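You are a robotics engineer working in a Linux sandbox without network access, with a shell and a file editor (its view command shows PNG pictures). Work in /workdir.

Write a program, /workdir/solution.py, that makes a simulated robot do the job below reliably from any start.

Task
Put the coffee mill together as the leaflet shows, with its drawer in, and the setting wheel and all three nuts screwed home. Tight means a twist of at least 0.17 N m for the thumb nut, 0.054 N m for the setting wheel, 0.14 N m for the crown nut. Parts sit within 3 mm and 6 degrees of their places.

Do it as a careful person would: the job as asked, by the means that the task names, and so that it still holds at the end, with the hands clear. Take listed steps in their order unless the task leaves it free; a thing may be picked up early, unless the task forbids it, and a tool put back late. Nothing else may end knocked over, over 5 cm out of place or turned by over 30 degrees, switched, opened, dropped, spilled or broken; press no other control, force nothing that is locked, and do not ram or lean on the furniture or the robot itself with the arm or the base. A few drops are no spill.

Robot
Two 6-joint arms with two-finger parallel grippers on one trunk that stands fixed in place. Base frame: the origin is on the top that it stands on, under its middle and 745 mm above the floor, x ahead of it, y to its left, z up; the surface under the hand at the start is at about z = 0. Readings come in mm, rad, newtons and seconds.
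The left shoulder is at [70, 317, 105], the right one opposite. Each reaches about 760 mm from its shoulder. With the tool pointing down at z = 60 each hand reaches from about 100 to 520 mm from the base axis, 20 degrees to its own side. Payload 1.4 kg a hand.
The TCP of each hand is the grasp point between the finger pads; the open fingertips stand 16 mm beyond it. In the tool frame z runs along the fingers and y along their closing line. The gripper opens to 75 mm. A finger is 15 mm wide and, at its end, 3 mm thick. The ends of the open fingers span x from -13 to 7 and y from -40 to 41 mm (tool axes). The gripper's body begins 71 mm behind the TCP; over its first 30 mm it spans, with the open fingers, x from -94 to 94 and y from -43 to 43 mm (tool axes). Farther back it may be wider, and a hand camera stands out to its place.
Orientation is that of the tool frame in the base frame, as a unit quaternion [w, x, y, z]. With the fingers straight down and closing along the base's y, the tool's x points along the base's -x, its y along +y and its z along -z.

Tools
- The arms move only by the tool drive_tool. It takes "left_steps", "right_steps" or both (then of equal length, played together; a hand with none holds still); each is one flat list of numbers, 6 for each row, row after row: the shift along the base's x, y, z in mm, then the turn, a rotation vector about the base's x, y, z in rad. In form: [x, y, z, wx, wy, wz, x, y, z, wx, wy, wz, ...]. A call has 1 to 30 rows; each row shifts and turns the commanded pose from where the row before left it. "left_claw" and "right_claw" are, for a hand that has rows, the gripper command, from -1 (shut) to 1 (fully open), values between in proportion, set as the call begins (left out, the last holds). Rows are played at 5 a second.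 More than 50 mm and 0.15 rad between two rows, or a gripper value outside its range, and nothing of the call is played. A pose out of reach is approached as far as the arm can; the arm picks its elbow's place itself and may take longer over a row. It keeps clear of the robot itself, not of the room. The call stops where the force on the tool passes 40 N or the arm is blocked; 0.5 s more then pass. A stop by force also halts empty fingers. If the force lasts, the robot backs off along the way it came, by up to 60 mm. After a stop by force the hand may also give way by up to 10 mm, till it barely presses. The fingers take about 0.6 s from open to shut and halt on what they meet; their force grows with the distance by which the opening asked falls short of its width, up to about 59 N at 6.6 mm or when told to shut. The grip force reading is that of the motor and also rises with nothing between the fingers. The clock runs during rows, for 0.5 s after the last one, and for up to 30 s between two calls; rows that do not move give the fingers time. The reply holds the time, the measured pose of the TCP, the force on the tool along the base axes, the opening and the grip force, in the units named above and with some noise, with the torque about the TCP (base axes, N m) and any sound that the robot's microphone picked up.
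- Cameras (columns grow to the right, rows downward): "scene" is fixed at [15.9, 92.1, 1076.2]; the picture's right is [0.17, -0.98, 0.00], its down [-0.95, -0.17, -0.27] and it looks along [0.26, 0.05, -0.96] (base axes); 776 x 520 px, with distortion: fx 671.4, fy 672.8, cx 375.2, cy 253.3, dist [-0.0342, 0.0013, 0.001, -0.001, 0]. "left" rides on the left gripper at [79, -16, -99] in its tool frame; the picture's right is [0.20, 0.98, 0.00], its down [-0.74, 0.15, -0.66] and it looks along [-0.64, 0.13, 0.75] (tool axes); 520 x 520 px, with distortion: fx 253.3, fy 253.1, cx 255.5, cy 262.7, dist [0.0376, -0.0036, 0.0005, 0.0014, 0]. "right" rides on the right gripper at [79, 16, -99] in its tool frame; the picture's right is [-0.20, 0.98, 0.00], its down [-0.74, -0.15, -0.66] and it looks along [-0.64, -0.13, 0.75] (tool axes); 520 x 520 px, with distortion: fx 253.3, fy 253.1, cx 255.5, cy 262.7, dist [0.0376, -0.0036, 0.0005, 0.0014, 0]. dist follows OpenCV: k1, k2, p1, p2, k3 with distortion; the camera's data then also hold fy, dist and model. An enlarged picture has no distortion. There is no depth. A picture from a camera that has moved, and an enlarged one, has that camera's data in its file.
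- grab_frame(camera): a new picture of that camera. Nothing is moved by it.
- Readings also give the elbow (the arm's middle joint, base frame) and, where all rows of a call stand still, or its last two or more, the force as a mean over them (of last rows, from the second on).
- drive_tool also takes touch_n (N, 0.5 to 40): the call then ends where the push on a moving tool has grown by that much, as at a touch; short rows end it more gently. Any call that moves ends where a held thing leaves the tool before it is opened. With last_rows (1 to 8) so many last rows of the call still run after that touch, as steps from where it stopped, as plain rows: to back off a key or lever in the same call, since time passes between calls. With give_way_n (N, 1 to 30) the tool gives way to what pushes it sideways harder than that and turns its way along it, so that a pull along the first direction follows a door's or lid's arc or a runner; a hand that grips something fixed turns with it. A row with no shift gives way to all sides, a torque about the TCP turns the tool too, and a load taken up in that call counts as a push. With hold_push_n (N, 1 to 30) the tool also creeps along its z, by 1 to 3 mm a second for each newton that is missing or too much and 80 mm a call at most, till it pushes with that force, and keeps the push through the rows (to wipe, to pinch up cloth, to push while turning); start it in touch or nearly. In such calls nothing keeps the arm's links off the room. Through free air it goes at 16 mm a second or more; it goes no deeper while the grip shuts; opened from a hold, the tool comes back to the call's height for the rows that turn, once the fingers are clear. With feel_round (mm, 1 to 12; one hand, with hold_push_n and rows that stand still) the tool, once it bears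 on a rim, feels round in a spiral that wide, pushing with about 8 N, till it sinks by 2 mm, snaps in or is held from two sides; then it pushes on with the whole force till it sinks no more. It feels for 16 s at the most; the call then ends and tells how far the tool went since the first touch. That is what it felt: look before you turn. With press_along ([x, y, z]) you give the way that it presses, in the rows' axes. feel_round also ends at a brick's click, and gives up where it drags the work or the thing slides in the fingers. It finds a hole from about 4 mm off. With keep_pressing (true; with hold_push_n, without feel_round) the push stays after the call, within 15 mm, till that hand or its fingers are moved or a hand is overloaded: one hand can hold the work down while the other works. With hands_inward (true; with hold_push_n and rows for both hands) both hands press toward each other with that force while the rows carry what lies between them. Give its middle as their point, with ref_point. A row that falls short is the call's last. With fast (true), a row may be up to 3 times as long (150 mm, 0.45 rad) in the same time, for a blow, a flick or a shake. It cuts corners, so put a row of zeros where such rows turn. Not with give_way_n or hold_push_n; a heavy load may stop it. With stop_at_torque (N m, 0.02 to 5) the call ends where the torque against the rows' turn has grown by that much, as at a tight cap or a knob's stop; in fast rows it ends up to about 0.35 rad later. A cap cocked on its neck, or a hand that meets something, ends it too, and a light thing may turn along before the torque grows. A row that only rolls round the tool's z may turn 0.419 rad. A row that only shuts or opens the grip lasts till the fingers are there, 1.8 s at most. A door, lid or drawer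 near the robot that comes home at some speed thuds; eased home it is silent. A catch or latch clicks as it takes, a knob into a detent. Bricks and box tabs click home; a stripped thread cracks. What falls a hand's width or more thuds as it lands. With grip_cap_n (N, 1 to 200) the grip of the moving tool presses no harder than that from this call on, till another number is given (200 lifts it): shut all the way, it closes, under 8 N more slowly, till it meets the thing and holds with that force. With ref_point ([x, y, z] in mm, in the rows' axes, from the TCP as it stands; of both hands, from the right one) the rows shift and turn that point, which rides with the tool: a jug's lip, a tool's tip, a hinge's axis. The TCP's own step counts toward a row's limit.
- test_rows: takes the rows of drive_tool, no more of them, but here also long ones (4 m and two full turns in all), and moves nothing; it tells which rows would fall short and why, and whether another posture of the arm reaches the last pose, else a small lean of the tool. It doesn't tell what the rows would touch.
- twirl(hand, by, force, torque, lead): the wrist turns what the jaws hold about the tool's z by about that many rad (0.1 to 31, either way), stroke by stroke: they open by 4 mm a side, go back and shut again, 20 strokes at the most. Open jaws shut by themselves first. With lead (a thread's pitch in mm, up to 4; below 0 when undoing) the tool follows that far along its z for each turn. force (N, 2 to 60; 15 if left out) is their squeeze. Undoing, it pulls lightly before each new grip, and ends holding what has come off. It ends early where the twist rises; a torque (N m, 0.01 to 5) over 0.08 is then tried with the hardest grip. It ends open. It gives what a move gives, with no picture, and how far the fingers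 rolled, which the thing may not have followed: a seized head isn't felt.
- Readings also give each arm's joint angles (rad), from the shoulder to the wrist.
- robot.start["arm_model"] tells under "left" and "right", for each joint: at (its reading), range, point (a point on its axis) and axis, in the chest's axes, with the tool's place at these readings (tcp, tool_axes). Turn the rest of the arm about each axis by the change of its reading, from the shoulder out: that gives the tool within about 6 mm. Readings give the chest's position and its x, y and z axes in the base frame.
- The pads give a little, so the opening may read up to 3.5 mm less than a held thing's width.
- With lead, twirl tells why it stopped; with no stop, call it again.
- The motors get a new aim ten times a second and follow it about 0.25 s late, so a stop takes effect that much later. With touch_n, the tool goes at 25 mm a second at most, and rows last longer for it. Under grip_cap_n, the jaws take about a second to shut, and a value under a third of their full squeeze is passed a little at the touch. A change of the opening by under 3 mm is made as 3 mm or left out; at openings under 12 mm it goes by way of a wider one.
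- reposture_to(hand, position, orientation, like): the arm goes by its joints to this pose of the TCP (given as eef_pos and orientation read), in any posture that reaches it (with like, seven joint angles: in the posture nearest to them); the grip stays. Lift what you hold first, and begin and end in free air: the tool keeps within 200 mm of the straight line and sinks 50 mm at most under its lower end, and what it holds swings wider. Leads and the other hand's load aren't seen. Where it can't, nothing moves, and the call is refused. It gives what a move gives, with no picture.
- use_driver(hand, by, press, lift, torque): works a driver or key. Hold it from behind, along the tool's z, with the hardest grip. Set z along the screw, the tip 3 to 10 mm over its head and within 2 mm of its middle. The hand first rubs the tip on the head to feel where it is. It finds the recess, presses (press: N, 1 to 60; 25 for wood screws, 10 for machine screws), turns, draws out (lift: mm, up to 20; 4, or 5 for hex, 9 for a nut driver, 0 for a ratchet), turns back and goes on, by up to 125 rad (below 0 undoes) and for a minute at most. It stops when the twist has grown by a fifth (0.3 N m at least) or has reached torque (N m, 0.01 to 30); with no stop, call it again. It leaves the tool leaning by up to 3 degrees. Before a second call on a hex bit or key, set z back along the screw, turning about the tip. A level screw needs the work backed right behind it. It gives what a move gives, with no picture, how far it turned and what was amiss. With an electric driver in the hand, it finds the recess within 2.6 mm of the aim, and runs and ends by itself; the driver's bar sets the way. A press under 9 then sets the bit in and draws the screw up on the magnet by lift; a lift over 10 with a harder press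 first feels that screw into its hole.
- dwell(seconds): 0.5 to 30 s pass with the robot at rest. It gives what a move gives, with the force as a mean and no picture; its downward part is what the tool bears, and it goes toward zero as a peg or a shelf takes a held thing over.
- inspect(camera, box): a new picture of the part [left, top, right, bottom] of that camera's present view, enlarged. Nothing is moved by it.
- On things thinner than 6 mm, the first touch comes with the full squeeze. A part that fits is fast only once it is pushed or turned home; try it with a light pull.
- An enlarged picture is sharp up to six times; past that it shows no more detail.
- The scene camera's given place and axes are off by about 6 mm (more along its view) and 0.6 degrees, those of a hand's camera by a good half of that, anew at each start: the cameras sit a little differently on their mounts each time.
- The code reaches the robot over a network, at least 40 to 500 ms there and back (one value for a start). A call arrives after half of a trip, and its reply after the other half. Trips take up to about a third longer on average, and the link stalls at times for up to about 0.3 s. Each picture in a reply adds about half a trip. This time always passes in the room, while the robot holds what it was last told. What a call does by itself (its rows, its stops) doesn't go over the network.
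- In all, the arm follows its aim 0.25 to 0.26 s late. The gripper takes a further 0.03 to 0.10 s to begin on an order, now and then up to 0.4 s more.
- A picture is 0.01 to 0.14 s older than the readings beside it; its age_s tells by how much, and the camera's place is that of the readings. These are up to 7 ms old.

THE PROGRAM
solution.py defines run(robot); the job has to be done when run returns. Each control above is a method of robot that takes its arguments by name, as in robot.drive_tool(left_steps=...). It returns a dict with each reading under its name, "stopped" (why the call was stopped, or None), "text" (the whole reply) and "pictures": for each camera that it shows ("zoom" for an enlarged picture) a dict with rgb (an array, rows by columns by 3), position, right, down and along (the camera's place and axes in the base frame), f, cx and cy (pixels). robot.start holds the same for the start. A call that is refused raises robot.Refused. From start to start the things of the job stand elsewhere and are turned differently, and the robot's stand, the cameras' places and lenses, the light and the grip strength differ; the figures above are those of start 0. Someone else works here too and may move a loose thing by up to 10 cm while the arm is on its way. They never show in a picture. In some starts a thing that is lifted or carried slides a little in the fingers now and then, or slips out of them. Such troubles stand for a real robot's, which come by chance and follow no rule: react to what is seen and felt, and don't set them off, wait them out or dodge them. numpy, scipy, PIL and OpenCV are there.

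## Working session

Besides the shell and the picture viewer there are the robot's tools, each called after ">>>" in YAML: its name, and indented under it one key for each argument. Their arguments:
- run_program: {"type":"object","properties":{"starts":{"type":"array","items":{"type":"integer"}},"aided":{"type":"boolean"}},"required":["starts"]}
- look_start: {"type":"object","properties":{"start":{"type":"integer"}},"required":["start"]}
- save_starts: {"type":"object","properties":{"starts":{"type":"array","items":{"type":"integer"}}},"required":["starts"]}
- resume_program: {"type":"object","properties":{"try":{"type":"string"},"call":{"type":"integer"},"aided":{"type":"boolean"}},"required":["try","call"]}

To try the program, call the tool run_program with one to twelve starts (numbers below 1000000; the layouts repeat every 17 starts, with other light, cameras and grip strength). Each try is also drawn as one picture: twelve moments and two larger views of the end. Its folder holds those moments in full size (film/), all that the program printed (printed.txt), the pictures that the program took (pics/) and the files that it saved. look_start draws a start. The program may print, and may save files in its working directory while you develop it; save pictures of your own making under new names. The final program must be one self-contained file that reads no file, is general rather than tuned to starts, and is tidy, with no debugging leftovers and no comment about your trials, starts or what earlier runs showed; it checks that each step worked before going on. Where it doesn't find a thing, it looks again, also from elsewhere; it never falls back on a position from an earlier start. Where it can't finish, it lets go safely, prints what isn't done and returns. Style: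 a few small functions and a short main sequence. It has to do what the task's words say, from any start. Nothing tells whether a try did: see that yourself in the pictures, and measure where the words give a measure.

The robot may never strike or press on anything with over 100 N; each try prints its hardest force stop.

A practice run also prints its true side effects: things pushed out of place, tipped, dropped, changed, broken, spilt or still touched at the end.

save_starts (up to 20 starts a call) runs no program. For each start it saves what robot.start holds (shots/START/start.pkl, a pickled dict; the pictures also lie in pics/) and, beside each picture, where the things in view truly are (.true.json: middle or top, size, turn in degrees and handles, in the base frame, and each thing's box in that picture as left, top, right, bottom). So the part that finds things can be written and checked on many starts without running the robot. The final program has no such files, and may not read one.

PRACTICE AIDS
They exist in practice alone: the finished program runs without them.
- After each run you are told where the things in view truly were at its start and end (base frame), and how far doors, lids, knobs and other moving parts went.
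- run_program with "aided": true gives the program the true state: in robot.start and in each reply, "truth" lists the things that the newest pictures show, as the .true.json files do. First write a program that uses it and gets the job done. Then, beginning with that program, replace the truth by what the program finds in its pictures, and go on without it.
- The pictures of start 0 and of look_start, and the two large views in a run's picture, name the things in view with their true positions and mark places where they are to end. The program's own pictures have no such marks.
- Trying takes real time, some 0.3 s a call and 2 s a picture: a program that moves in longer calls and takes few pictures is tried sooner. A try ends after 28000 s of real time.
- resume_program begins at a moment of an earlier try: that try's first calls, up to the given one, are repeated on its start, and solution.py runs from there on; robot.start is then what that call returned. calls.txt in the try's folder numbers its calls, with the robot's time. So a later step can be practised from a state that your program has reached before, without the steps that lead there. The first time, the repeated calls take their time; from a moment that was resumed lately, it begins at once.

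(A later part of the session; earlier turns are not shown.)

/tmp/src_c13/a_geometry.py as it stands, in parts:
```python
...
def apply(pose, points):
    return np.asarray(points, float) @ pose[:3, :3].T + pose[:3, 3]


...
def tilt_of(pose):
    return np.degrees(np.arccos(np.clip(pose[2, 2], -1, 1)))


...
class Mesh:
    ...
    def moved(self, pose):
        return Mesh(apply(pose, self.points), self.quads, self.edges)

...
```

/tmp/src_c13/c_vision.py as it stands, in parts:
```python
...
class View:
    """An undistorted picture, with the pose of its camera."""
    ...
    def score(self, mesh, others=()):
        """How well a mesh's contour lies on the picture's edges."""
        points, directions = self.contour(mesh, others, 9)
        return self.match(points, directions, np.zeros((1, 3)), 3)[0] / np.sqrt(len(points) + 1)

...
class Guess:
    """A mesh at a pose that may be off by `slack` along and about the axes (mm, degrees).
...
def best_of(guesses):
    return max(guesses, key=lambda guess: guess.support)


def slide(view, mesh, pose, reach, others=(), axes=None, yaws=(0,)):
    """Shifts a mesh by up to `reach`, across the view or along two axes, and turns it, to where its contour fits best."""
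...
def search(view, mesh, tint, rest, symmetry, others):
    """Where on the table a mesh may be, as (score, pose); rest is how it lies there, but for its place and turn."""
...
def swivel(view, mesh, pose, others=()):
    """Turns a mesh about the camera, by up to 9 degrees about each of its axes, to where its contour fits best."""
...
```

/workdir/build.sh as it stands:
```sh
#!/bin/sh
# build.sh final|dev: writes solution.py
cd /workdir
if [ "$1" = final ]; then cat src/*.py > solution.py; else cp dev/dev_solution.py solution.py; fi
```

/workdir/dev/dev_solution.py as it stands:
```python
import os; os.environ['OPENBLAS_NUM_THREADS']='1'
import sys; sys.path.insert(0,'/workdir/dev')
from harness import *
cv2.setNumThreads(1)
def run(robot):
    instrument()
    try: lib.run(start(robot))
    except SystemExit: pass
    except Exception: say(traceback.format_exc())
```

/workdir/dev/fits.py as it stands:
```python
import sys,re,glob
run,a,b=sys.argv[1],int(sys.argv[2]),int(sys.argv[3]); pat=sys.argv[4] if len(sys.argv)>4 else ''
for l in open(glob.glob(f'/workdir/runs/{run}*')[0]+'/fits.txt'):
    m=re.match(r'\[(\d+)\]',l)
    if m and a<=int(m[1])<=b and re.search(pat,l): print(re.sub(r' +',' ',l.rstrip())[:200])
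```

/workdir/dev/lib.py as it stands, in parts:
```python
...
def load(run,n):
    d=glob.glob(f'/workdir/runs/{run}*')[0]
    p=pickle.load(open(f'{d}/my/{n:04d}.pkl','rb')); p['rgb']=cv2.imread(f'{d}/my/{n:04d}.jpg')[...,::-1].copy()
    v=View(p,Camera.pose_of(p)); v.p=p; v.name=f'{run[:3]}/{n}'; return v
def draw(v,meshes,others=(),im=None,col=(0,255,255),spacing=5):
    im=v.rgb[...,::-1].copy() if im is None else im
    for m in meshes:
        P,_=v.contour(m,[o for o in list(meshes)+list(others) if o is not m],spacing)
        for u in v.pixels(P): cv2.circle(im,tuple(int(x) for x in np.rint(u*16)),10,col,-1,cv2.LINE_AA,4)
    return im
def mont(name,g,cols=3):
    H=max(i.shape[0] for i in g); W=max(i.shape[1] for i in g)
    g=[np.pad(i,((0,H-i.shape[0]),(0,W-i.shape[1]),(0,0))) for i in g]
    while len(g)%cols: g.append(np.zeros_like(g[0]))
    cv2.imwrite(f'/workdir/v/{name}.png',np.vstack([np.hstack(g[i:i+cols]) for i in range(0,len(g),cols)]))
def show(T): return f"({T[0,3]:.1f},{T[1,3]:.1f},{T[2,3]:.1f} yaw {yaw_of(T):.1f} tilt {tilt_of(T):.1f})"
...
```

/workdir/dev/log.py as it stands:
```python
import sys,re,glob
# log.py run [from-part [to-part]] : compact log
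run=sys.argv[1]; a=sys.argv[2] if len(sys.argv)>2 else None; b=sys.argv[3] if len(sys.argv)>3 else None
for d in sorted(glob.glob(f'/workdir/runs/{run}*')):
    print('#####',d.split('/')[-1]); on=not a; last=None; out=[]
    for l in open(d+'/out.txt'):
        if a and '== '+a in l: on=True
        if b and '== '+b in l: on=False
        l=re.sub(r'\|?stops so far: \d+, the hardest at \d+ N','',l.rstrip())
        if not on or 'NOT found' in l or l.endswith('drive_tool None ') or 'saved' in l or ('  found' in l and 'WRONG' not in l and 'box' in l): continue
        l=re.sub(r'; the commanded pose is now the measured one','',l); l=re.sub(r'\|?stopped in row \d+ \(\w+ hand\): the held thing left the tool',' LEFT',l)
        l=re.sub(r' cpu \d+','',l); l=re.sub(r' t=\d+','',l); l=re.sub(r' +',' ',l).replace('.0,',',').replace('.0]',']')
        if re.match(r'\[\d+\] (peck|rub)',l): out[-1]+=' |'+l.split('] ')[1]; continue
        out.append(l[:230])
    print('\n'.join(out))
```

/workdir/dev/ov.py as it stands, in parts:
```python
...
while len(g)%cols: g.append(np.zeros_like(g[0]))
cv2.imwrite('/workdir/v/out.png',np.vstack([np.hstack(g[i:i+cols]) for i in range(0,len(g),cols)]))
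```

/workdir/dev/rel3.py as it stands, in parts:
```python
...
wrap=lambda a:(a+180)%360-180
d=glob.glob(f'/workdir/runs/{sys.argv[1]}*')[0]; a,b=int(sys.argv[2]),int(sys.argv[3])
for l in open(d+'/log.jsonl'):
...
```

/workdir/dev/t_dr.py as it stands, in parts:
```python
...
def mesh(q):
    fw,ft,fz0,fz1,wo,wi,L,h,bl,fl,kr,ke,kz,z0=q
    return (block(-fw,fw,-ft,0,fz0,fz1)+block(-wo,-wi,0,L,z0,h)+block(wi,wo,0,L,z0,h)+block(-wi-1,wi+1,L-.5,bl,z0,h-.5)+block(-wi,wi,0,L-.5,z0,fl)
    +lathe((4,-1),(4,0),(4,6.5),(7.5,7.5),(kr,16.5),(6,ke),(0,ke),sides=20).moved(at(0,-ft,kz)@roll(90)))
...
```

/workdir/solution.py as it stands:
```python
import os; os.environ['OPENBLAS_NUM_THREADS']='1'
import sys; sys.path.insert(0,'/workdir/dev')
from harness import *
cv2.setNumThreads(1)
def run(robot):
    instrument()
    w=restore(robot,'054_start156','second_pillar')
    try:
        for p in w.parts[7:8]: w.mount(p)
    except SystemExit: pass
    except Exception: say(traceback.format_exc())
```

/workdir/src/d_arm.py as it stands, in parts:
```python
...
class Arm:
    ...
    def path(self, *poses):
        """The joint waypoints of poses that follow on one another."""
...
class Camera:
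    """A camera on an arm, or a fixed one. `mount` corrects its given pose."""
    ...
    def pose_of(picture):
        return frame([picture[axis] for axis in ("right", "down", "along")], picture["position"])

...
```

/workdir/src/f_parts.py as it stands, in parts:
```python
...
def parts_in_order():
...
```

>>> resume_program:
  try: "054_start156"
  call: 399
  aided: true

```text
start 156: the program ran to its end; ended at 759 s after 46 calls; force stops 0; side effects: none; picture: runs/055_start156/film.png
truly, at the start (base frame, mm): mill box middle [380.0, 196.0, 69.0], turned -71.0 degrees; grounds drawer middle [288.0, 544.0, 29.0], turned -96.0 degrees; burr seat middle [279.0, 410.0, 21.0], turned -6.0 degrees; burr ring middle [419.0, 463.0, 18.0], turned -96.0 degrees; burr spindle middle [415.0, 387.0, 64.0], turned -96.0 degrees; bean hopper middle [429.0, -186.0, 24.0], turned -94.0 degrees; brass pillar middle [435.0, 563.0, 33.0], turned -96.0 degrees; brass pillar middle [430.0, 518.0, 33.0], turned -96.0 degrees; bearing bridge middle [405.0, -94.0, 19.0], turned -4.0 degrees; thrust washer middle [271.0, -84.0, 18.0], turned -94.0 degrees; mill crank middle [349.0, -27.0, 34.0], turned -4.0 degrees; thumb nut middle [251.0, -143.0, 14.0], turned -94.0 degrees; thumb nut middle [247.0, -198.0, 14.0], turned -94.0 degrees; setting wheel middle [317.0, -143.0, 13.0], turned -94.0 degrees; crown nut middle [312.0, -203.0, 17.0], turned -94.0 degrees; crank board middle [354.0, -116.0, 8.0], turned -94.0 degrees
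truly, at the end (base frame, mm): mill box middle [244.0, 106.0, 69.0], turned -81.0 degrees; grounds drawer middle [230.0, 103.0, 31.0], turned -81.0 degrees; burr seat middle [252.0, 106.0, 67.0], turned -81.0 degrees; burr ring middle [253.0, 107.0, 77.0], turned -170.0 degrees; burr spindle middle [252.0, 107.0, 111.0], turned -142.0 degrees; bean hopper middle [253.0, 107.0, 97.0], turned -19.0 degrees; brass pillar middle [244.0, 156.0, 92.0], turned -167.0 degrees; brass pillar middle [261.0, 57.0, 92.0], turned -166.0 degrees; bearing bridge middle [253.0, 106.0, 121.0], turned -81.0 degrees; thrust washer middle [271.0, -84.0, 18.0], turned -94.0 degrees; mill crank middle [349.0, -27.0, 34.0], turned -4.0 degrees; thumb nut middle [251.0, -143.0, 14.0], turned -94.0 degrees; setting wheel middle [317.0, -143.0, 13.0], turned -94.0 degrees; crown nut middle [312.0, -203.0, 17.0], turned -94.0 degrees; crank board middle [354.0, -116.0, 8.0], turned -94.0 degrees; leaflet middle [616.0, 211.0, 133.0], turned -90.0 degrees
```

```bash
cd /workdir; python3 dev/log.py 055; python3 dev/fits.py 055_start156 0 60 seen | cut -c1-90; sed -i "s/'054_start156','second_pillar'/'054_start158','first_pillar'/; s/w.parts\[7:8\]/w.parts[6:8]/" solution.py
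```

```text
##### 055_start156
[0] == bridge
[11] took left 19.1 r 522 spin 45 hold [-1. -0. 3. 0. -1. -0.] |rub 0
[46] sits True [ -0.9 0.2 0. 0. 0. 179.7] [([1.4, 0.4, 118], 0, 0)]
[17] seen (-1.26,0.38,178.3) yaw -179.8 tilt 1.3 [-1.13 -0.41 69. ] [([1.4, 0.4, 178.0], 0
[20] seen (-0.85,-0.09,167.4) yaw -179.4 tilt 0.6 [-1.14 -0.19 69. ] [([1.3, -0.6, 167.0],
[23] seen (-1.25,0.10,156.5) yaw -179.9 tilt 0.7 [-1.39 -0.03 69. ] [([0.3, -0.4, 156.0], 
[26] seen (-1.31,-0.01,146.1) yaw 180.0 tilt 0.9 [-1.4 -0. 69. ] [([0.3, -0.4, 146.0], 0.0
[29] seen (-2.02,0.54,136.9) yaw -180.0 tilt 0.7 [-1.34 -0.05 69. ] [([0.4, 0.5, 137.0], 0
[32] seen (-0.99,0.36,133.0) yaw 179.9 tilt 0.3 [-1.28 -0.08 69. ] [([1.4, 0.4, 133.0], 0.
[35] seen (-0.91,-0.04,124.2) yaw -179.8 tilt 0.3 [-1.18 -0.1 69. ] [([1.3, -0.6, 124.0], 
[38] seen (-0.90,0.08,122.0) yaw -179.7 tilt 0.8 [-1.08 -0.1 69. ] [([1.3, -0.6, 122.0], 0
[42] seen (-1.06,0.52,117.6) yaw -180.0 tilt 1.5 [-1.12 -0.1 69. ] [([1.4, 0.4, 118.0], 0.
```

>>> resume_program:
  try: "054_start158"
  call: 395
  aided: true

```text
start 158: the program ran to its end; ended at 788 s after 98 calls; force stops 0; side effects: none; picture: runs/056_start158/film.png
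truly, at the start (base frame, mm): mill box middle [322.0, 195.0, 69.0], turned -96.0 degrees; grounds drawer middle [285.0, 524.0, 29.0], turned -89.0 degrees; burr seat middle [294.0, 390.0, 21.0], turned 1.0 degrees; burr ring middle [426.0, 461.0, 18.0], turned -89.0 degrees; burr spindle middle [432.0, 385.0, 64.0], turned -89.0 degrees; bean hopper middle [446.0, -169.0, 24.0], turned -90.0 degrees; brass pillar middle [428.0, 563.0, 33.0], turned -89.0 degrees; brass pillar middle [429.0, 517.0, 33.0], turned -89.0 degrees; bearing bridge middle [415.0, -79.0, 19.0], turned 0.0 degrees; thrust washer middle [280.0, -80.0, 18.0], turned -90.0 degrees; mill crank middle [354.0, -16.0, 34.0], turned 0.0 degrees; thumb nut middle [266.0, -140.0, 14.0], turned -90.0 degrees; thumb nut middle [266.0, -195.0, 14.0], turned -90.0 degrees; setting wheel middle [331.0, -134.0, 13.0], turned -90.0 degrees; crown nut middle [331.0, -194.0, 17.0], turned -90.0 degrees; crank board middle [365.0, -104.0, 8.0], turned -90.0 degrees
truly, at the end (base frame, mm): mill box middle [224.0, 108.0, 69.0], turned -90.0 degrees; grounds drawer middle [210.0, 107.0, 31.0], turned -90.0 degrees; burr seat middle [233.0, 107.0, 67.0], turned -90.0 degrees; burr ring middle [233.0, 106.0, 77.0], turned -179.0 degrees; burr spindle middle [233.0, 107.0, 111.0], turned -120.0 degrees; bean hopper middle [233.0, 106.0, 97.0], turned -29.0 degrees; brass pillar middle [233.0, 57.0, 92.0], turned -174.0 degrees; brass pillar middle [233.0, 158.0, 92.0], turned -142.0 degrees; bearing bridge middle [233.0, 107.0, 121.0], turned -90.0 degrees; thrust washer middle [280.0, -80.0, 18.0], turned -90.0 degrees; mill crank middle [354.0, -16.0, 34.0], turned 0.0 degrees; thumb nut middle [266.0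, -140.0, 14.0], turned -90.0 degrees; thumb nut middle [266.0, -195.0, 14.0], turned -90.0 degrees; setting wheel middle [331.0, -134.0, 13.0], turned -90.0 degrees; crown nut middle [331.0, -194.0, 17.0], turned -90.0 degrees; crank board middle [365.0, -104.0, 8.0], turned -90.0 degrees
```

```bash
cd /workdir; python3 dev/log.py 056; python3 dev/fits.py 056_start158 0 100 seen | cut -c1-70
```

```text
##### 056_start158
[0] == second pillar
[8] took left 12.0 r 447 spin 6 hold [ 1. -2. -0. 0. -0. -0.]
[43] sits True [-0.1 0.3 0. 0. 0. 85.6] [([51, 0.5, 66.6], -84, 0), ([-50, 0.5, 66.6], -52, 0)]
[43] == bridge
[53] took left 19.5 r 513 spin 49 hold [ 1. 0. -1. -1. 0. -0.] |rub 0 |rub 1 |rub 2
[98] sits True [-0.9 0.8 0. 0. 0. 0.2] [([1, 0.5, 118], 0, 0)]
[16] seen (47.54,0.44,160.7) yaw 90.2 tilt 0.8 [([49.0, -0.5, 160.6], 
[19] seen (50.46,-1.00,141.2) yaw 89.2 tilt 0.5 [([52.0, -0.5, 140.6],
[23] seen (50.36,0.24,144.1) yaw 89.0 tilt 0.5 [([51.0, 0.5, 143.6], -
[26] seen (48.88,0.10,131.3) yaw 88.7 tilt 0.2 [([49.0, 0.5, 131.6], -
[29] seen (49.36,0.43,123.2) yaw 88.1 tilt 0.2 [([50.0, 0.5, 123.6], -
[32] seen (49.21,0.04,116.4) yaw 87.6 tilt 0.1 [([50.0, 0.5, 117.6], -
[36] seen (49.30,0.21,96.4) yaw 86.5 tilt 0.5 [([51.0, -0.5, 98.6], -8
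[39] seen (49.59,0.30,76.5) yaw 85.6 tilt 1.2 [([51.0, 0.5, 76.6], -84
[59] seen (-1.45,-2.29,175.5) yaw 1.8 tilt 1.6 [-0.33 -0.34 69. ] [([0
[65] seen (-0.80,0.13,167.3) yaw -0.0 tilt 0.6 [-0.9 0.65 69. ] [([1.0
[68] seen (-1.67,-0.54,157.5) yaw -0.1 tilt 0.2 [-1.14 0.79 69. ] [([0
[71] seen (-0.66,0.44,147.1) yaw 0.0 tilt 0.4 [-1.3 0.75 69. ] [([1.0,
[74] seen (-1.46,0.51,137.0) yaw 0.0 tilt 0.8 [-1.27 0.8 69. ] [([0.0,
[77] seen (-1.47,0.61,132.0) yaw -0.2 tilt 0.4 [-1.26 0.81 69. ] [([0.
[80] seen (-1.85,0.23,125.4) yaw -0.1 tilt 0.5 [-1.25 0.83 69. ] [([0.
[83] seen (-0.86,1.34,121.9) yaw -0.0 tilt 0.3 [-1.16 0.95 69. ] [([1.
[87] seen (-0.79,0.95,121.9) yaw -0.3 tilt 0.9 [-1.24 0.85 69. ] [([1.
[91] seen (-0.85,0.08,122.0) yaw 0.2 tilt 0.8 [-1.14 0.85 69. ] [([1.0
[94] seen (-0.99,0.73,117.6) yaw 0.2 tilt 0.4 [-1.27 0.8 69. ] [([1.0,
```

```bash
cd /workdir && ./build.sh final && python3 -c "import solution" && wc solution.py
```

```text
  2096  13229 111051 solution.py
```

>>> run_program:
  starts: [167,180]

```text
start 167: the program ran to its end; ended at 2633 s after 1539 calls; force stops 0; side effects: none; picture: runs/057_start167/film.png
truly, at the start (base frame, mm): mill box middle [196.0, 213.0, 69.0], turned -90.0 degrees; grounds drawer middle [195.0, 535.0, 29.0], turned -92.0 degrees; burr seat middle [197.0, 401.0, 21.0], turned -2.0 degrees; burr ring middle [332.0, 464.0, 18.0], turned -92.0 degrees; burr spindle middle [335.0, 388.0, 64.0], turned -92.0 degrees; bean hopper middle [330.0, -170.0, 24.0], turned -95.0 degrees; brass pillar middle [341.0, 566.0, 33.0], turned -92.0 degrees; brass pillar middle [339.0, 520.0, 33.0], turned -92.0 degrees; bearing bridge middle [307.0, -78.0, 19.0], turned -5.0 degrees; thrust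 washer middle [172.0, -67.0, 18.0], turned -95.0 degrees; mill crank middle [251.0, -10.0, 34.0], turned -5.0 degrees; thumb nut middle [153.0, -125.0, 14.0], turned -95.0 degrees; thumb nut middle [148.0, -180.0, 14.0], turned -95.0 degrees; setting wheel middle [218.0, -126.0, 13.0], turned -95.0 degrees; crown nut middle [213.0, -185.0, 17.0], turned -95.0 degrees; burr board middle [257.0, 471.0, 11.0], turned -92.0 degrees
truly, at the end (base frame, mm): mill box middle [242.0, 130.0, 69.0], turned -80.0 degrees; grounds drawer middle [228.0, 127.0, 31.0], turned -80.0 degrees; burr seat middle [250.0, 131.0, 66.0], turned -80.0 degrees; burr ring middle [250.0, 131.0, 77.0], turned 161.0 degrees; burr spindle middle [251.0, 131.0, 111.0], turned -174.0 degrees; bean hopper middle [250.0, 130.0, 97.0], turned -19.0 degrees; brass pillar middle [242.0, 182.0, 92.0], turned -135.0 degrees; brass pillar middle [259.0, 82.0, 92.0], turned -167.0 degrees; bearing bridge middle [250.0, 131.0, 120.0], turned -80.0 degrees; mill crank middle [254.0, 111.0, 161.0], turned -79.0 degrees; thumb nut middle [259.0, 83.0, 129.0], turned -61.0 degrees; thumb nut middle [241.0, 181.0, 129.0], turned -29.0 degrees; setting wheel middle [251.0, 131.0, 133.0], turned -57.0 degrees; crown nut middle [251.0, 131.0, 160.0], turned -35.0 degrees; burr board middle [257.0, 471.0, 11.0], turned -92.0 degrees
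Trouble with the bridge: the bridge doesn't go down.
Trouble with the bridge: the bridge doesn't go down.
Trouble with the first thumb nut: the first thumb nut doesn't go down.

start 180: the program ran to its end; ended at 1715 s after 1138 calls; force stops 0; side effects: none; picture: runs/057_start180/film.png
truly, at the start (base frame, mm): mill box middle [219.0, 204.0, 69.0], turned -73.0 degrees; grounds drawer middle [189.0, 539.0, 29.0], turned -93.0 degrees; burr seat middle [188.0, 404.0, 21.0], turned -3.0 degrees; burr ring middle [324.0, 465.0, 18.0], turned -93.0 degrees; burr spindle middle [325.0, 389.0, 64.0], turned -93.0 degrees; bean hopper middle [335.0, -199.0, 24.0], turned -88.0 degrees; brass pillar middle [335.0, 566.0, 33.0], turned -93.0 degrees; brass pillar middle [332.0, 521.0, 33.0], turned -93.0 degrees; bearing bridge middle [302.0, -110.0, 19.0], turned 2.0 degrees; thrust washer middle [167.0, -114.0, 18.0], turned -88.0 degrees; mill crank middle [239.0, -49.0, 34.0], turned 2.0 degrees; thumb nut middle [154.0, -175.0, 14.0], turned -88.0 degrees; thumb nut middle [156.0, -230.0, 14.0], turned -88.0 degrees; setting wheel middle [219.0, -167.0, 13.0], turned -88.0 degrees; crown nut middle [221.0, -227.0, 17.0], turned -88.0 degrees; burr board middle [250.0, 473.0, 11.0], turned -93.0 degrees
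truly, at the end (base frame, mm): mill box middle [232.0, 93.0, 69.0], turned -91.0 degrees; grounds drawer middle [218.0, 93.0, 31.0], turned -91.0 degrees; burr seat middle [241.0, 94.0, 66.0], turned -91.0 degrees; burr ring middle [241.0, 94.0, 77.0], turned 149.0 degrees; burr spindle middle [241.0, 93.0, 111.0], turned -92.0 degrees; bean hopper middle [241.0, 94.0, 97.0], turned -31.0 degrees; brass pillar middle [239.0, 44.0, 92.0], turned 144.0 degrees; brass pillar middle [241.0, 144.0, 92.0], turned -144.0 degrees; bearing bridge middle [241.0, 93.0, 120.0], turned -91.0 degrees; mill crank middle [240.0, 73.0, 161.0], turned -91.0 degrees; thumb nut middle [242.0, 143.0, 129.0], turned -19.0 degrees; thumb nut middle [240.0, 43.0, 129.0], turned -47.0 degrees; setting wheel middle [241.0, 93.0, 133.0], turned 30.0 degrees; crown nut middle [241.0, 93.0, 160.0], turned -13.0 degrees; burr board middle [249.0, 473.0, 11.0], turned -93.0 degrees
```

```bash
cd /workdir; cp solution.py /tmp/final_057.py; cat runs/057_start167/printed.txt; ls runs/057_start167/pics | wc -l; cat runs/057_start167/pics/005_zoom.json; ls runs/057_start167/film
```

```text
Trouble with the bridge: the bridge doesn't go down.
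Trouble with the bridge: the bridge doesn't go down.
Trouble with the first thumb nut: the first thumb nut doesn't go down.
1348
{"position": [-75.4, 59.3, 1128.5], "right": [0.3235, -0.9462, 0.0], "down": [-0.89, -0.3042, -0.3396], "along": [0.3214, 0.1099, -0.9406], "f": 647.7, "cx": 374.0, "cy": 253.5, "age_s": 0.071}00_0s.png
01_56s.png
02_120s.png
03_262s.png
04_405s.png
05_624s.png
06_859s.png
07_1067s.png
08_1318s.png
09_1801s.png
10_2222s.png
11_2633s.png
```

View /workdir/runs/057_start167/film.png

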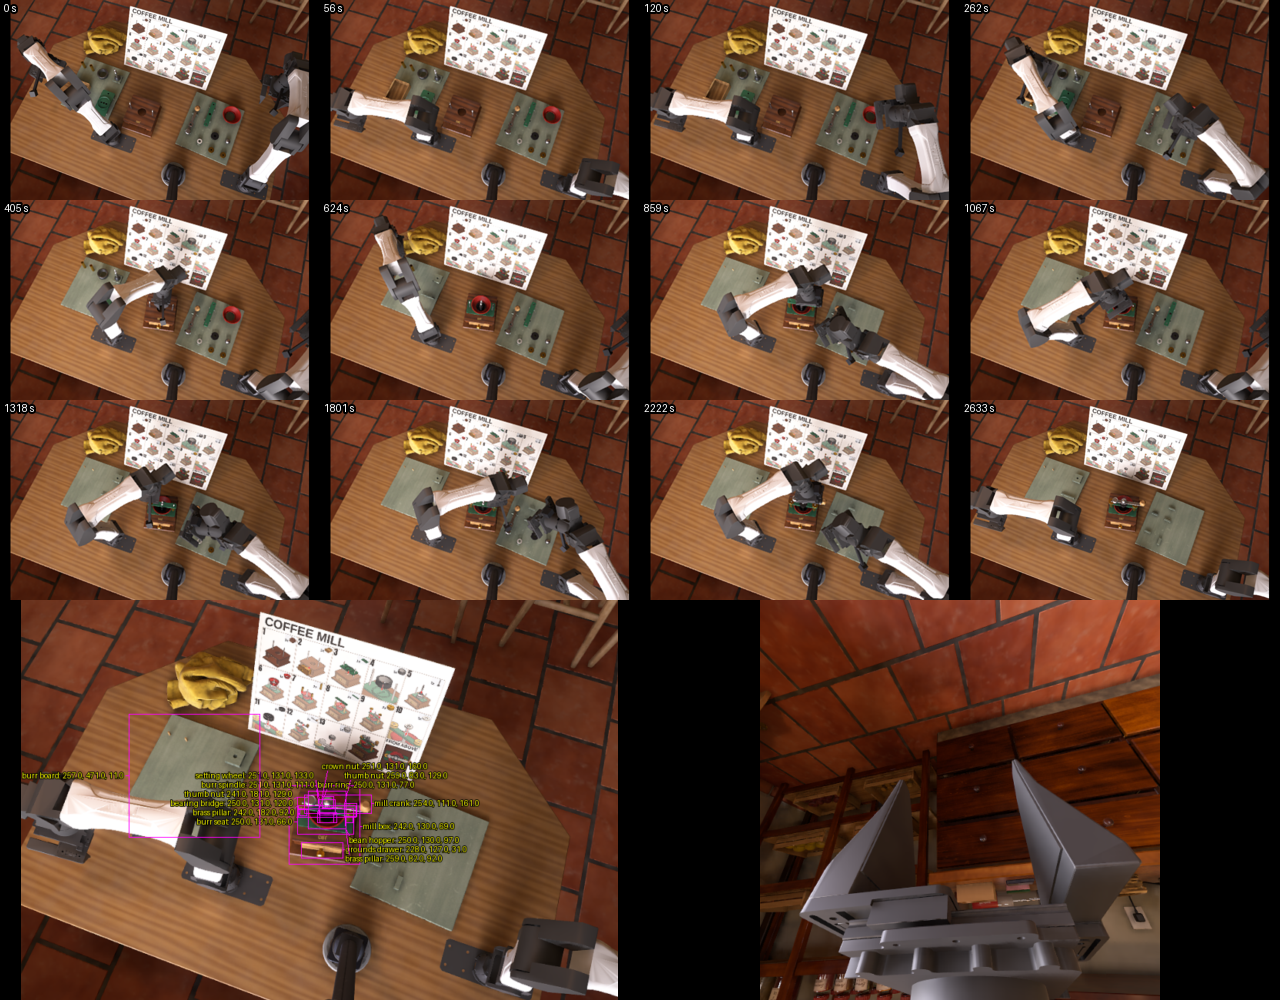

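```bash
cd /workdir && cat > dev/pics.py <<'EOF'
import sys,glob,cv2,numpy as np,json,re
# pics.py run t0 t1 every [cols size]: pictures of an unlogged run between two times
d=glob.glob(f'/workdir/runs/{sys.argv[1]}*')[0]; t0,t1,ev=map(float,sys.argv[2:5]); cols=int(sys.argv[5]) if len(sys.argv)>5 else 6; size=int(sys.argv[6]) if len(sys.argv)>6 else 260
calls=[l.split() for l in open(d+'/calls.txt')]; ins=[(int(c[0]),float(c[1])) for c in calls if c[3]=='inspect']
P=sorted(glob.glob(d+'/pics/*_zoom.png'),key=lambda p:int(re.search(r'(\d+)_zoom',p)[1]))
print(len(ins),len(P))
sel=[(c,p) for c,p in zip(ins,P) if t0<=c[1]<=t1]
sel=[s for k,s in enumerate(sel) if k%ev<(2 if ev>2 else 1)]
g=[]
for (n,t),p in sel:
    im=cv2.resize(cv2.imread(p),(size,size),interpolation=cv2.INTER_AREA); cv2.putText(im,f'{n} {t:.0f}s',(3,14),0,.45,(0,255,255),1); g.append(im)
while len(g)%cols: g.append(g[0]*0)
cv2.imwrite('/workdir/v/out.png',np.vstack([np.hstack(g[i:i+cols]) for i in range(0,len(g),cols)])); print(len(sel))
EOF
python3 dev/pics.py 057_start167 740 1120 8 8 200
```

```text
671 671
26
```

View /workdir/v/out.png

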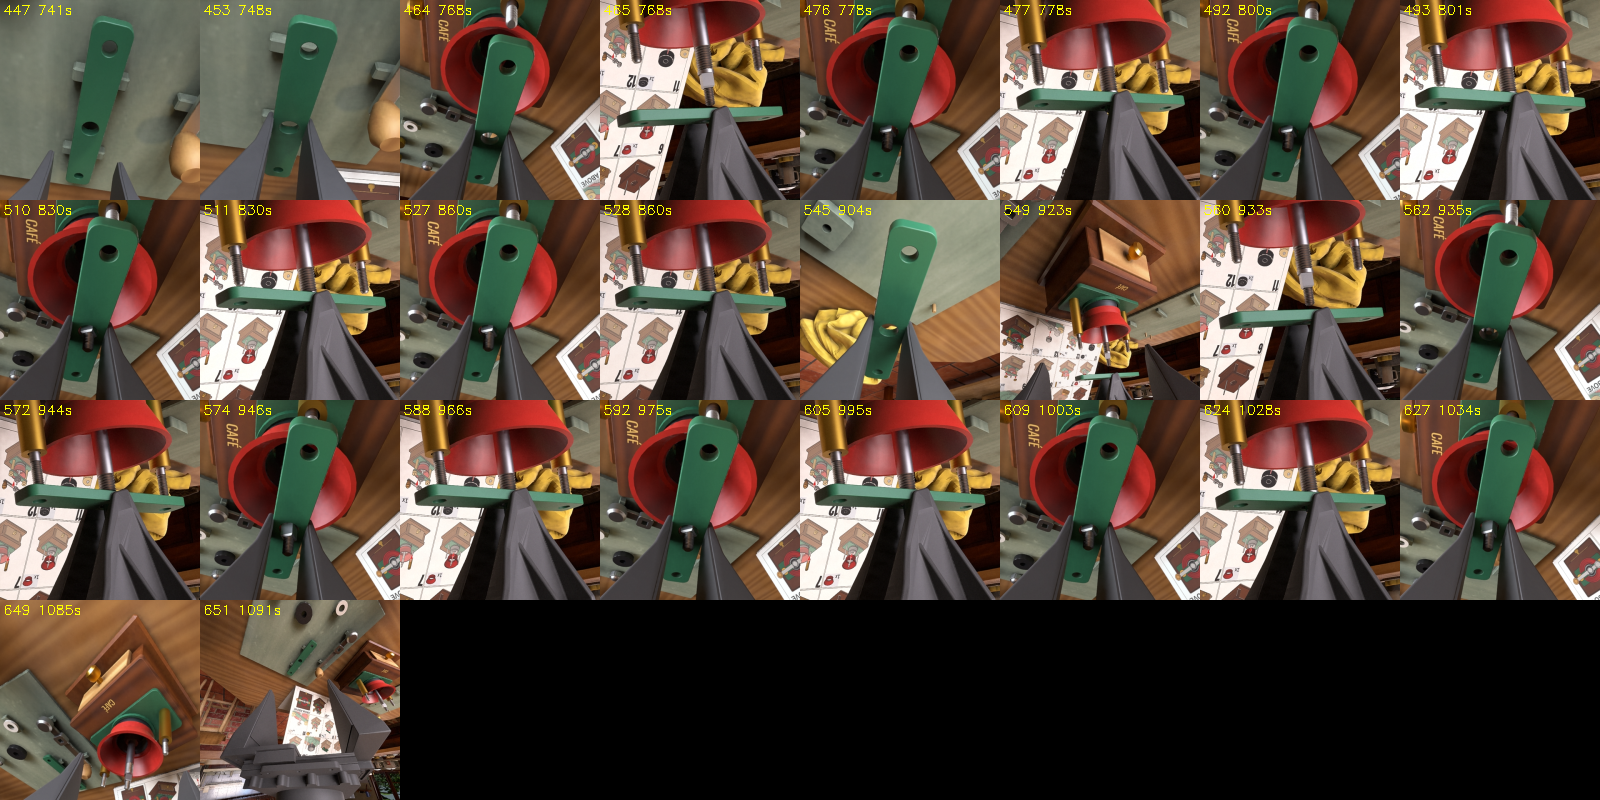

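```bash
cd /workdir && python3 dev/pics.py 057_start167 799 812 1 3 520
```

```text
671 671
4
```

View /workdir/v/out.png

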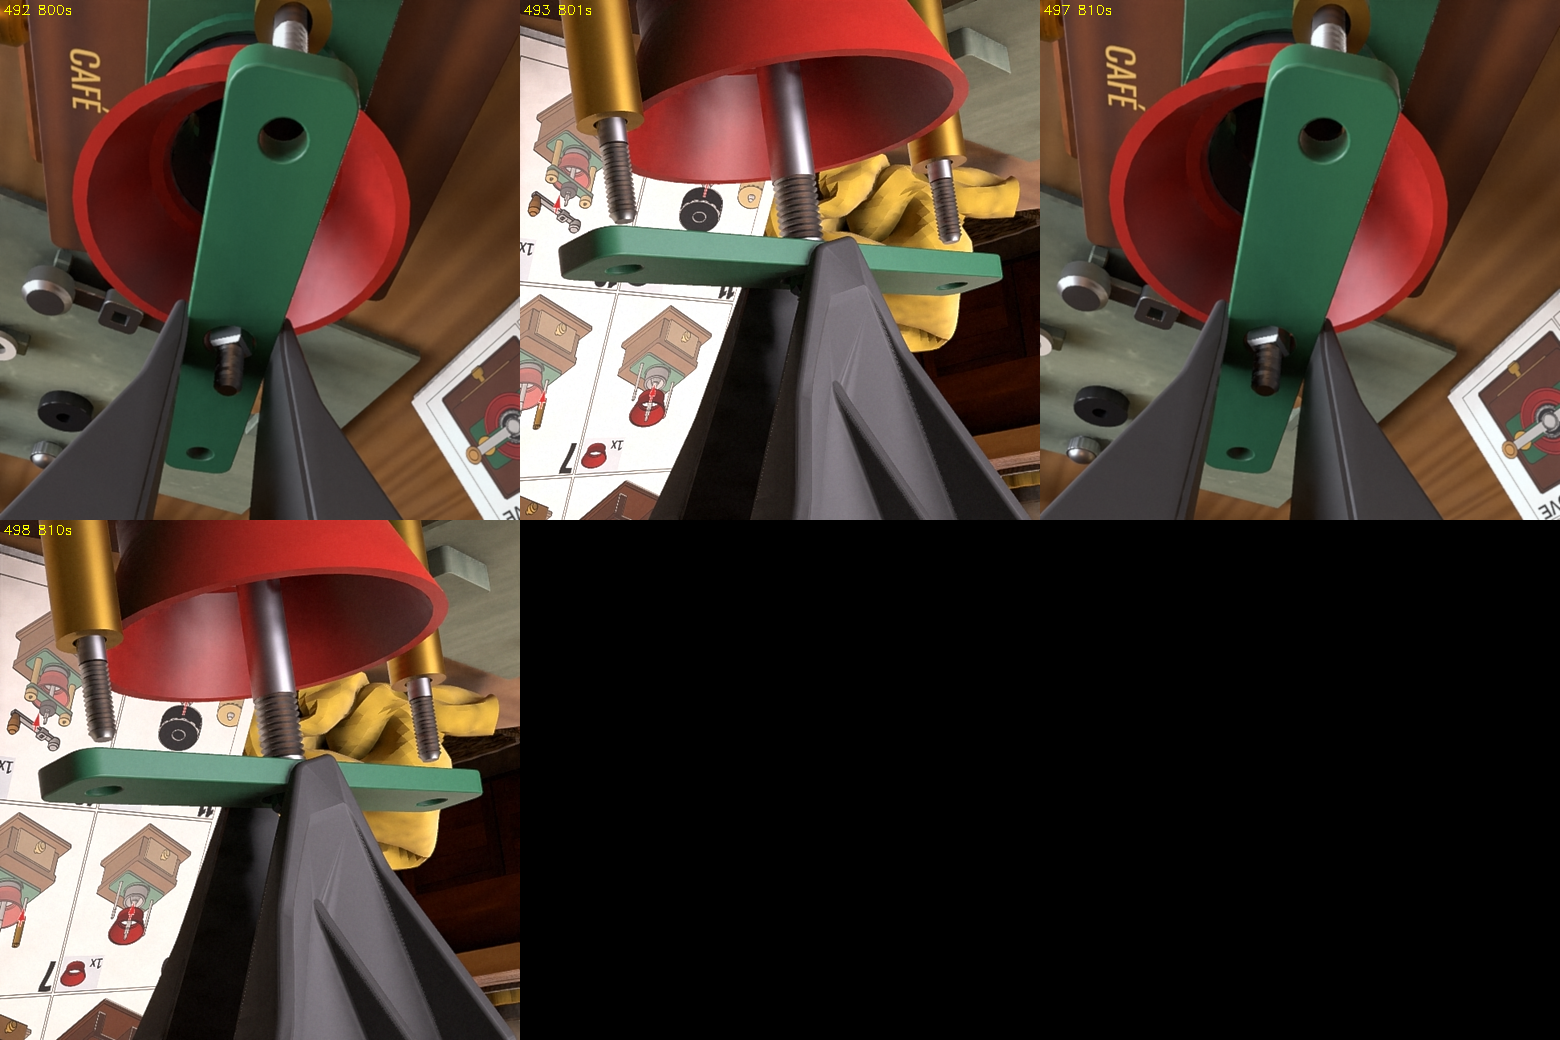

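```bash
cd /workdir && cat >> dev/off.py <<'EOF'
def raw(run,call):
    """the zoom picture of a call of an unlogged run, with its given pose"""
    d=glob.glob(f'/workdir/runs/{run}*')[0]
    ins=[int(l.split()[0]) for l in open(d+'/calls.txt') if l.split()[3]=='inspect']
    P=sorted(glob.glob(d+'/pics/*_zoom.png'),key=lambda p:int(re.search(r'(\d+)_zoom',p)[1]))
    p=P[ins.index(call)]; j=json.load(open(p[:-3]+'json')); j['rgb']=cv2.imread(p)[...,::-1].copy()
    return View(j,Camera.pose_of(j))
EOF
cat > /tmp/t7.py <<'EOF'
import sys; sys.path.insert(0,'/workdir/dev')
from off import *
run='057_start167'; B=at(250.5,131,0,-80)
parts=parts_in_order()
mill=sum((p.mesh.moved(p.home) for p in parts[:7] if p.kind!='spindle'),MESHES['box'])
ins=[int(l.split()[0]) for l in open(f'runs/{run}/calls.txt') if l.split()[3]=='inspect']
pairs=[(a,b) for a,b in zip(ins,ins[1:]) if b==a+1 and 460<a<540]
corr=[None,None]; G=[]
for a,b in pairs:
    V=[raw(run,a),raw(run,b)]
    for k,v in enumerate(V):
        if corr[k] is None:
            allm=mill+MESHES['spindle'].moved(at(z=69))
            c=[swivel(v,allm,B@at(0,0,dz)) for dz in(-8,0,8)]+[slide(v,allm,B,25)]
            g=best_of(fit([v],[Guess(allm,s,[15,15,15,5,5,5])],[],(18,10,5,3,3)) for s in c); corr[k]=g.pose
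        allm=mill+MESHES['spindle'].moved(at(z=69))
        g=fit([v],[Guess(allm,slide(v,allm,corr[k],4),[3,3,3,1,1,1])],[],(10,5,3,3)); corr[k]=g.pose; v.pose=inv(g.pose)@v.pose
    z=max(np.arange(135,180,1.5),key=lambda z:sum(v.score(MESHES['bridge'].moved(at(z=z))) for v in V))
    br=Guess(MESHES['bridge'],at(z=z),[3,3,3,3,3,3]); sp=Guess(MESHES['spindle'],at(z=69),[1,1,.3,2,2,.1]); bx=Guess(mill,at(),[1.5,1.5,1,.5,.5,1.5])
    fit(V,[br,sp,bx],[],(12,6,4,3,3))
    rb=inv(bx.pose)@br.pose; rs=inv(bx.pose)@sp.pose
    print(a,'bridge',show(rb),f'{br.support:.2f}','spindle top',apply(rs,[0,0,73]).round(1),f'tilt {tilt_of(rs):.1f} {sp.support:.2f} box {bx.support:.2f}',flush=True)
    if a in(464,492): G+=[draw(v,[g.mesh.moved(g.pose) for g in(br,sp,bx)]) for v in V]
mont('out',G,2)
EOF
python3 /tmp/t7.py
```

```text
461 bridge (0.4,-1.2,168.1 yaw -0.3 tilt 0.1) 0.84 spindle top [ -1.5   1.2 142.2] tilt 1.5 0.81 box 0.76
464 bridge (1.1,0.3,165.9 yaw 0.1 tilt 0.5) 0.87 spindle top [ -1.8   1.2 142.1] tilt 1.8 0.81 box 0.73
467 bridge (-0.7,0.3,165.6 yaw -0.9 tilt 0.2) 0.85 spindle top [ -1.6   1.1 142.1] tilt 1.5 0.79 box 0.76
470 bridge (-1.1,0.4,157.6 yaw -0.6 tilt 0.2) 0.83 spindle top [ -1.9   1.2 142. ] tilt 1.7 0.81 box 0.76
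473 bridge (-0.8,0.8,146.7 yaw -0.7 tilt 0.1) 0.83 spindle top [ -1.1   0.4 142.3] tilt 0.8 0.75 box 0.76
476 bridge (-0.8,0.8,143.3 yaw -0.7 tilt 0.7) 0.81 spindle top [ -0.9   0.4 141.8] tilt 0.4 0.65 box 0.77
479 bridge (-0.5,-0.1,139.1 yaw -0.5 tilt 1.2) 0.81 spindle top [ -0.4   0.2 141.9] tilt 0.4 0.63 box 0.77
482 bridge (-0.5,-0.3,138.3 yaw -0.4 tilt 0.3) 0.80 spindle top [ -0.6   0.3 141.9] tilt 0.5 0.63 box 0.78
487 bridge (0.6,0.1,143.3 yaw -0.4 tilt 0.6) 0.81 spindle top [  0.5   0.3 142. ] tilt 0.3 0.65 box 0.77
492 bridge (0.5,0.2,143.0 yaw -0.5 tilt 0.7) 0.80 spindle top [  0.1   0.4 141.9] tilt 0.4 0.63 box 0.76
497 bridge (0.1,0.6,143.0 yaw -0.1 tilt 0.1) 0.80 spindle top [ -0.2   0.2 141.8] tilt 0.2 0.65 box 0.77
502 bridge (1.2,0.6,138.3 yaw -0.5 tilt 0.7) 0.81 spindle top [  1.    0.2 142. ] tilt 0.9 0.61 box 0.78
505 bridge (1.2,0.6,137.9 yaw -0.6 tilt 0.1) 0.81 spindle top [  0.7   0.3 142.1] tilt 0.8 0.61 box 0.77
510 bridge (0.1,-0.1,142.9 yaw -0.1 tilt 0.5) 0.80 spindle top [ -0.3   0.2 141.8] tilt 0.3 0.64 box 0.76
514 bridge (0.9,0.0,137.9 yaw -0.6 tilt 0.4) 0.80 spindle top [  0.3   0.2 142.1] tilt 0.3 0.61 box 0.77
519 bridge (0.3,0.6,142.9 yaw 0.2 tilt 0.8) 0.80 spindle top [ -0.    0.1 141.9] tilt 0.1 0.63 box 0.78
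522 bridge (0.7,0.1,137.9 yaw -0.2 tilt 0.7) 0.81 spindle top [  0.2   0.2 142.1] tilt 0.3 0.64 box 0.76
527 bridge (0.4,-0.3,142.9 yaw -0.1 tilt 0.7) 0.80 spindle top [  0.1   0.1 141.8] tilt 0.3 0.64 box 0.76
532 bridge (0.1,0.9,143.1 yaw -0.3 tilt 0.6) 0.83 spindle top [  0.    0.2 141.9] tilt 0.2 0.68 box 0.77
536 bridge (-1.2,-0.1,138.6 yaw -0.5 tilt 0.5) 0.66 spindle top [  2.    0.1 142. ] tilt 1.2 0.61 box 0.78
```

View /workdir/v/out.png

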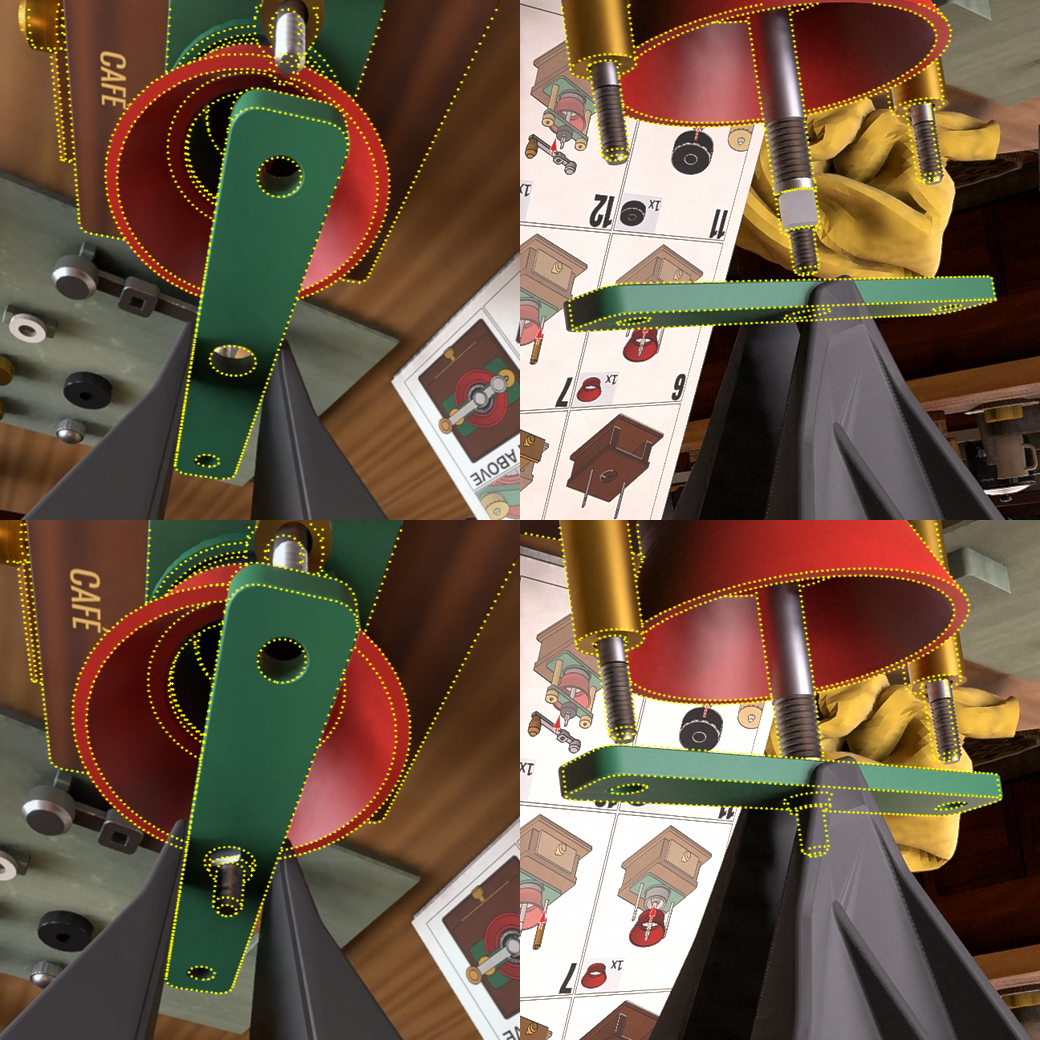

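```bash
cd /workdir && python3 dev/pics.py 057_start167 1230 1520 6 8 200
```

```text
671 671
24
```

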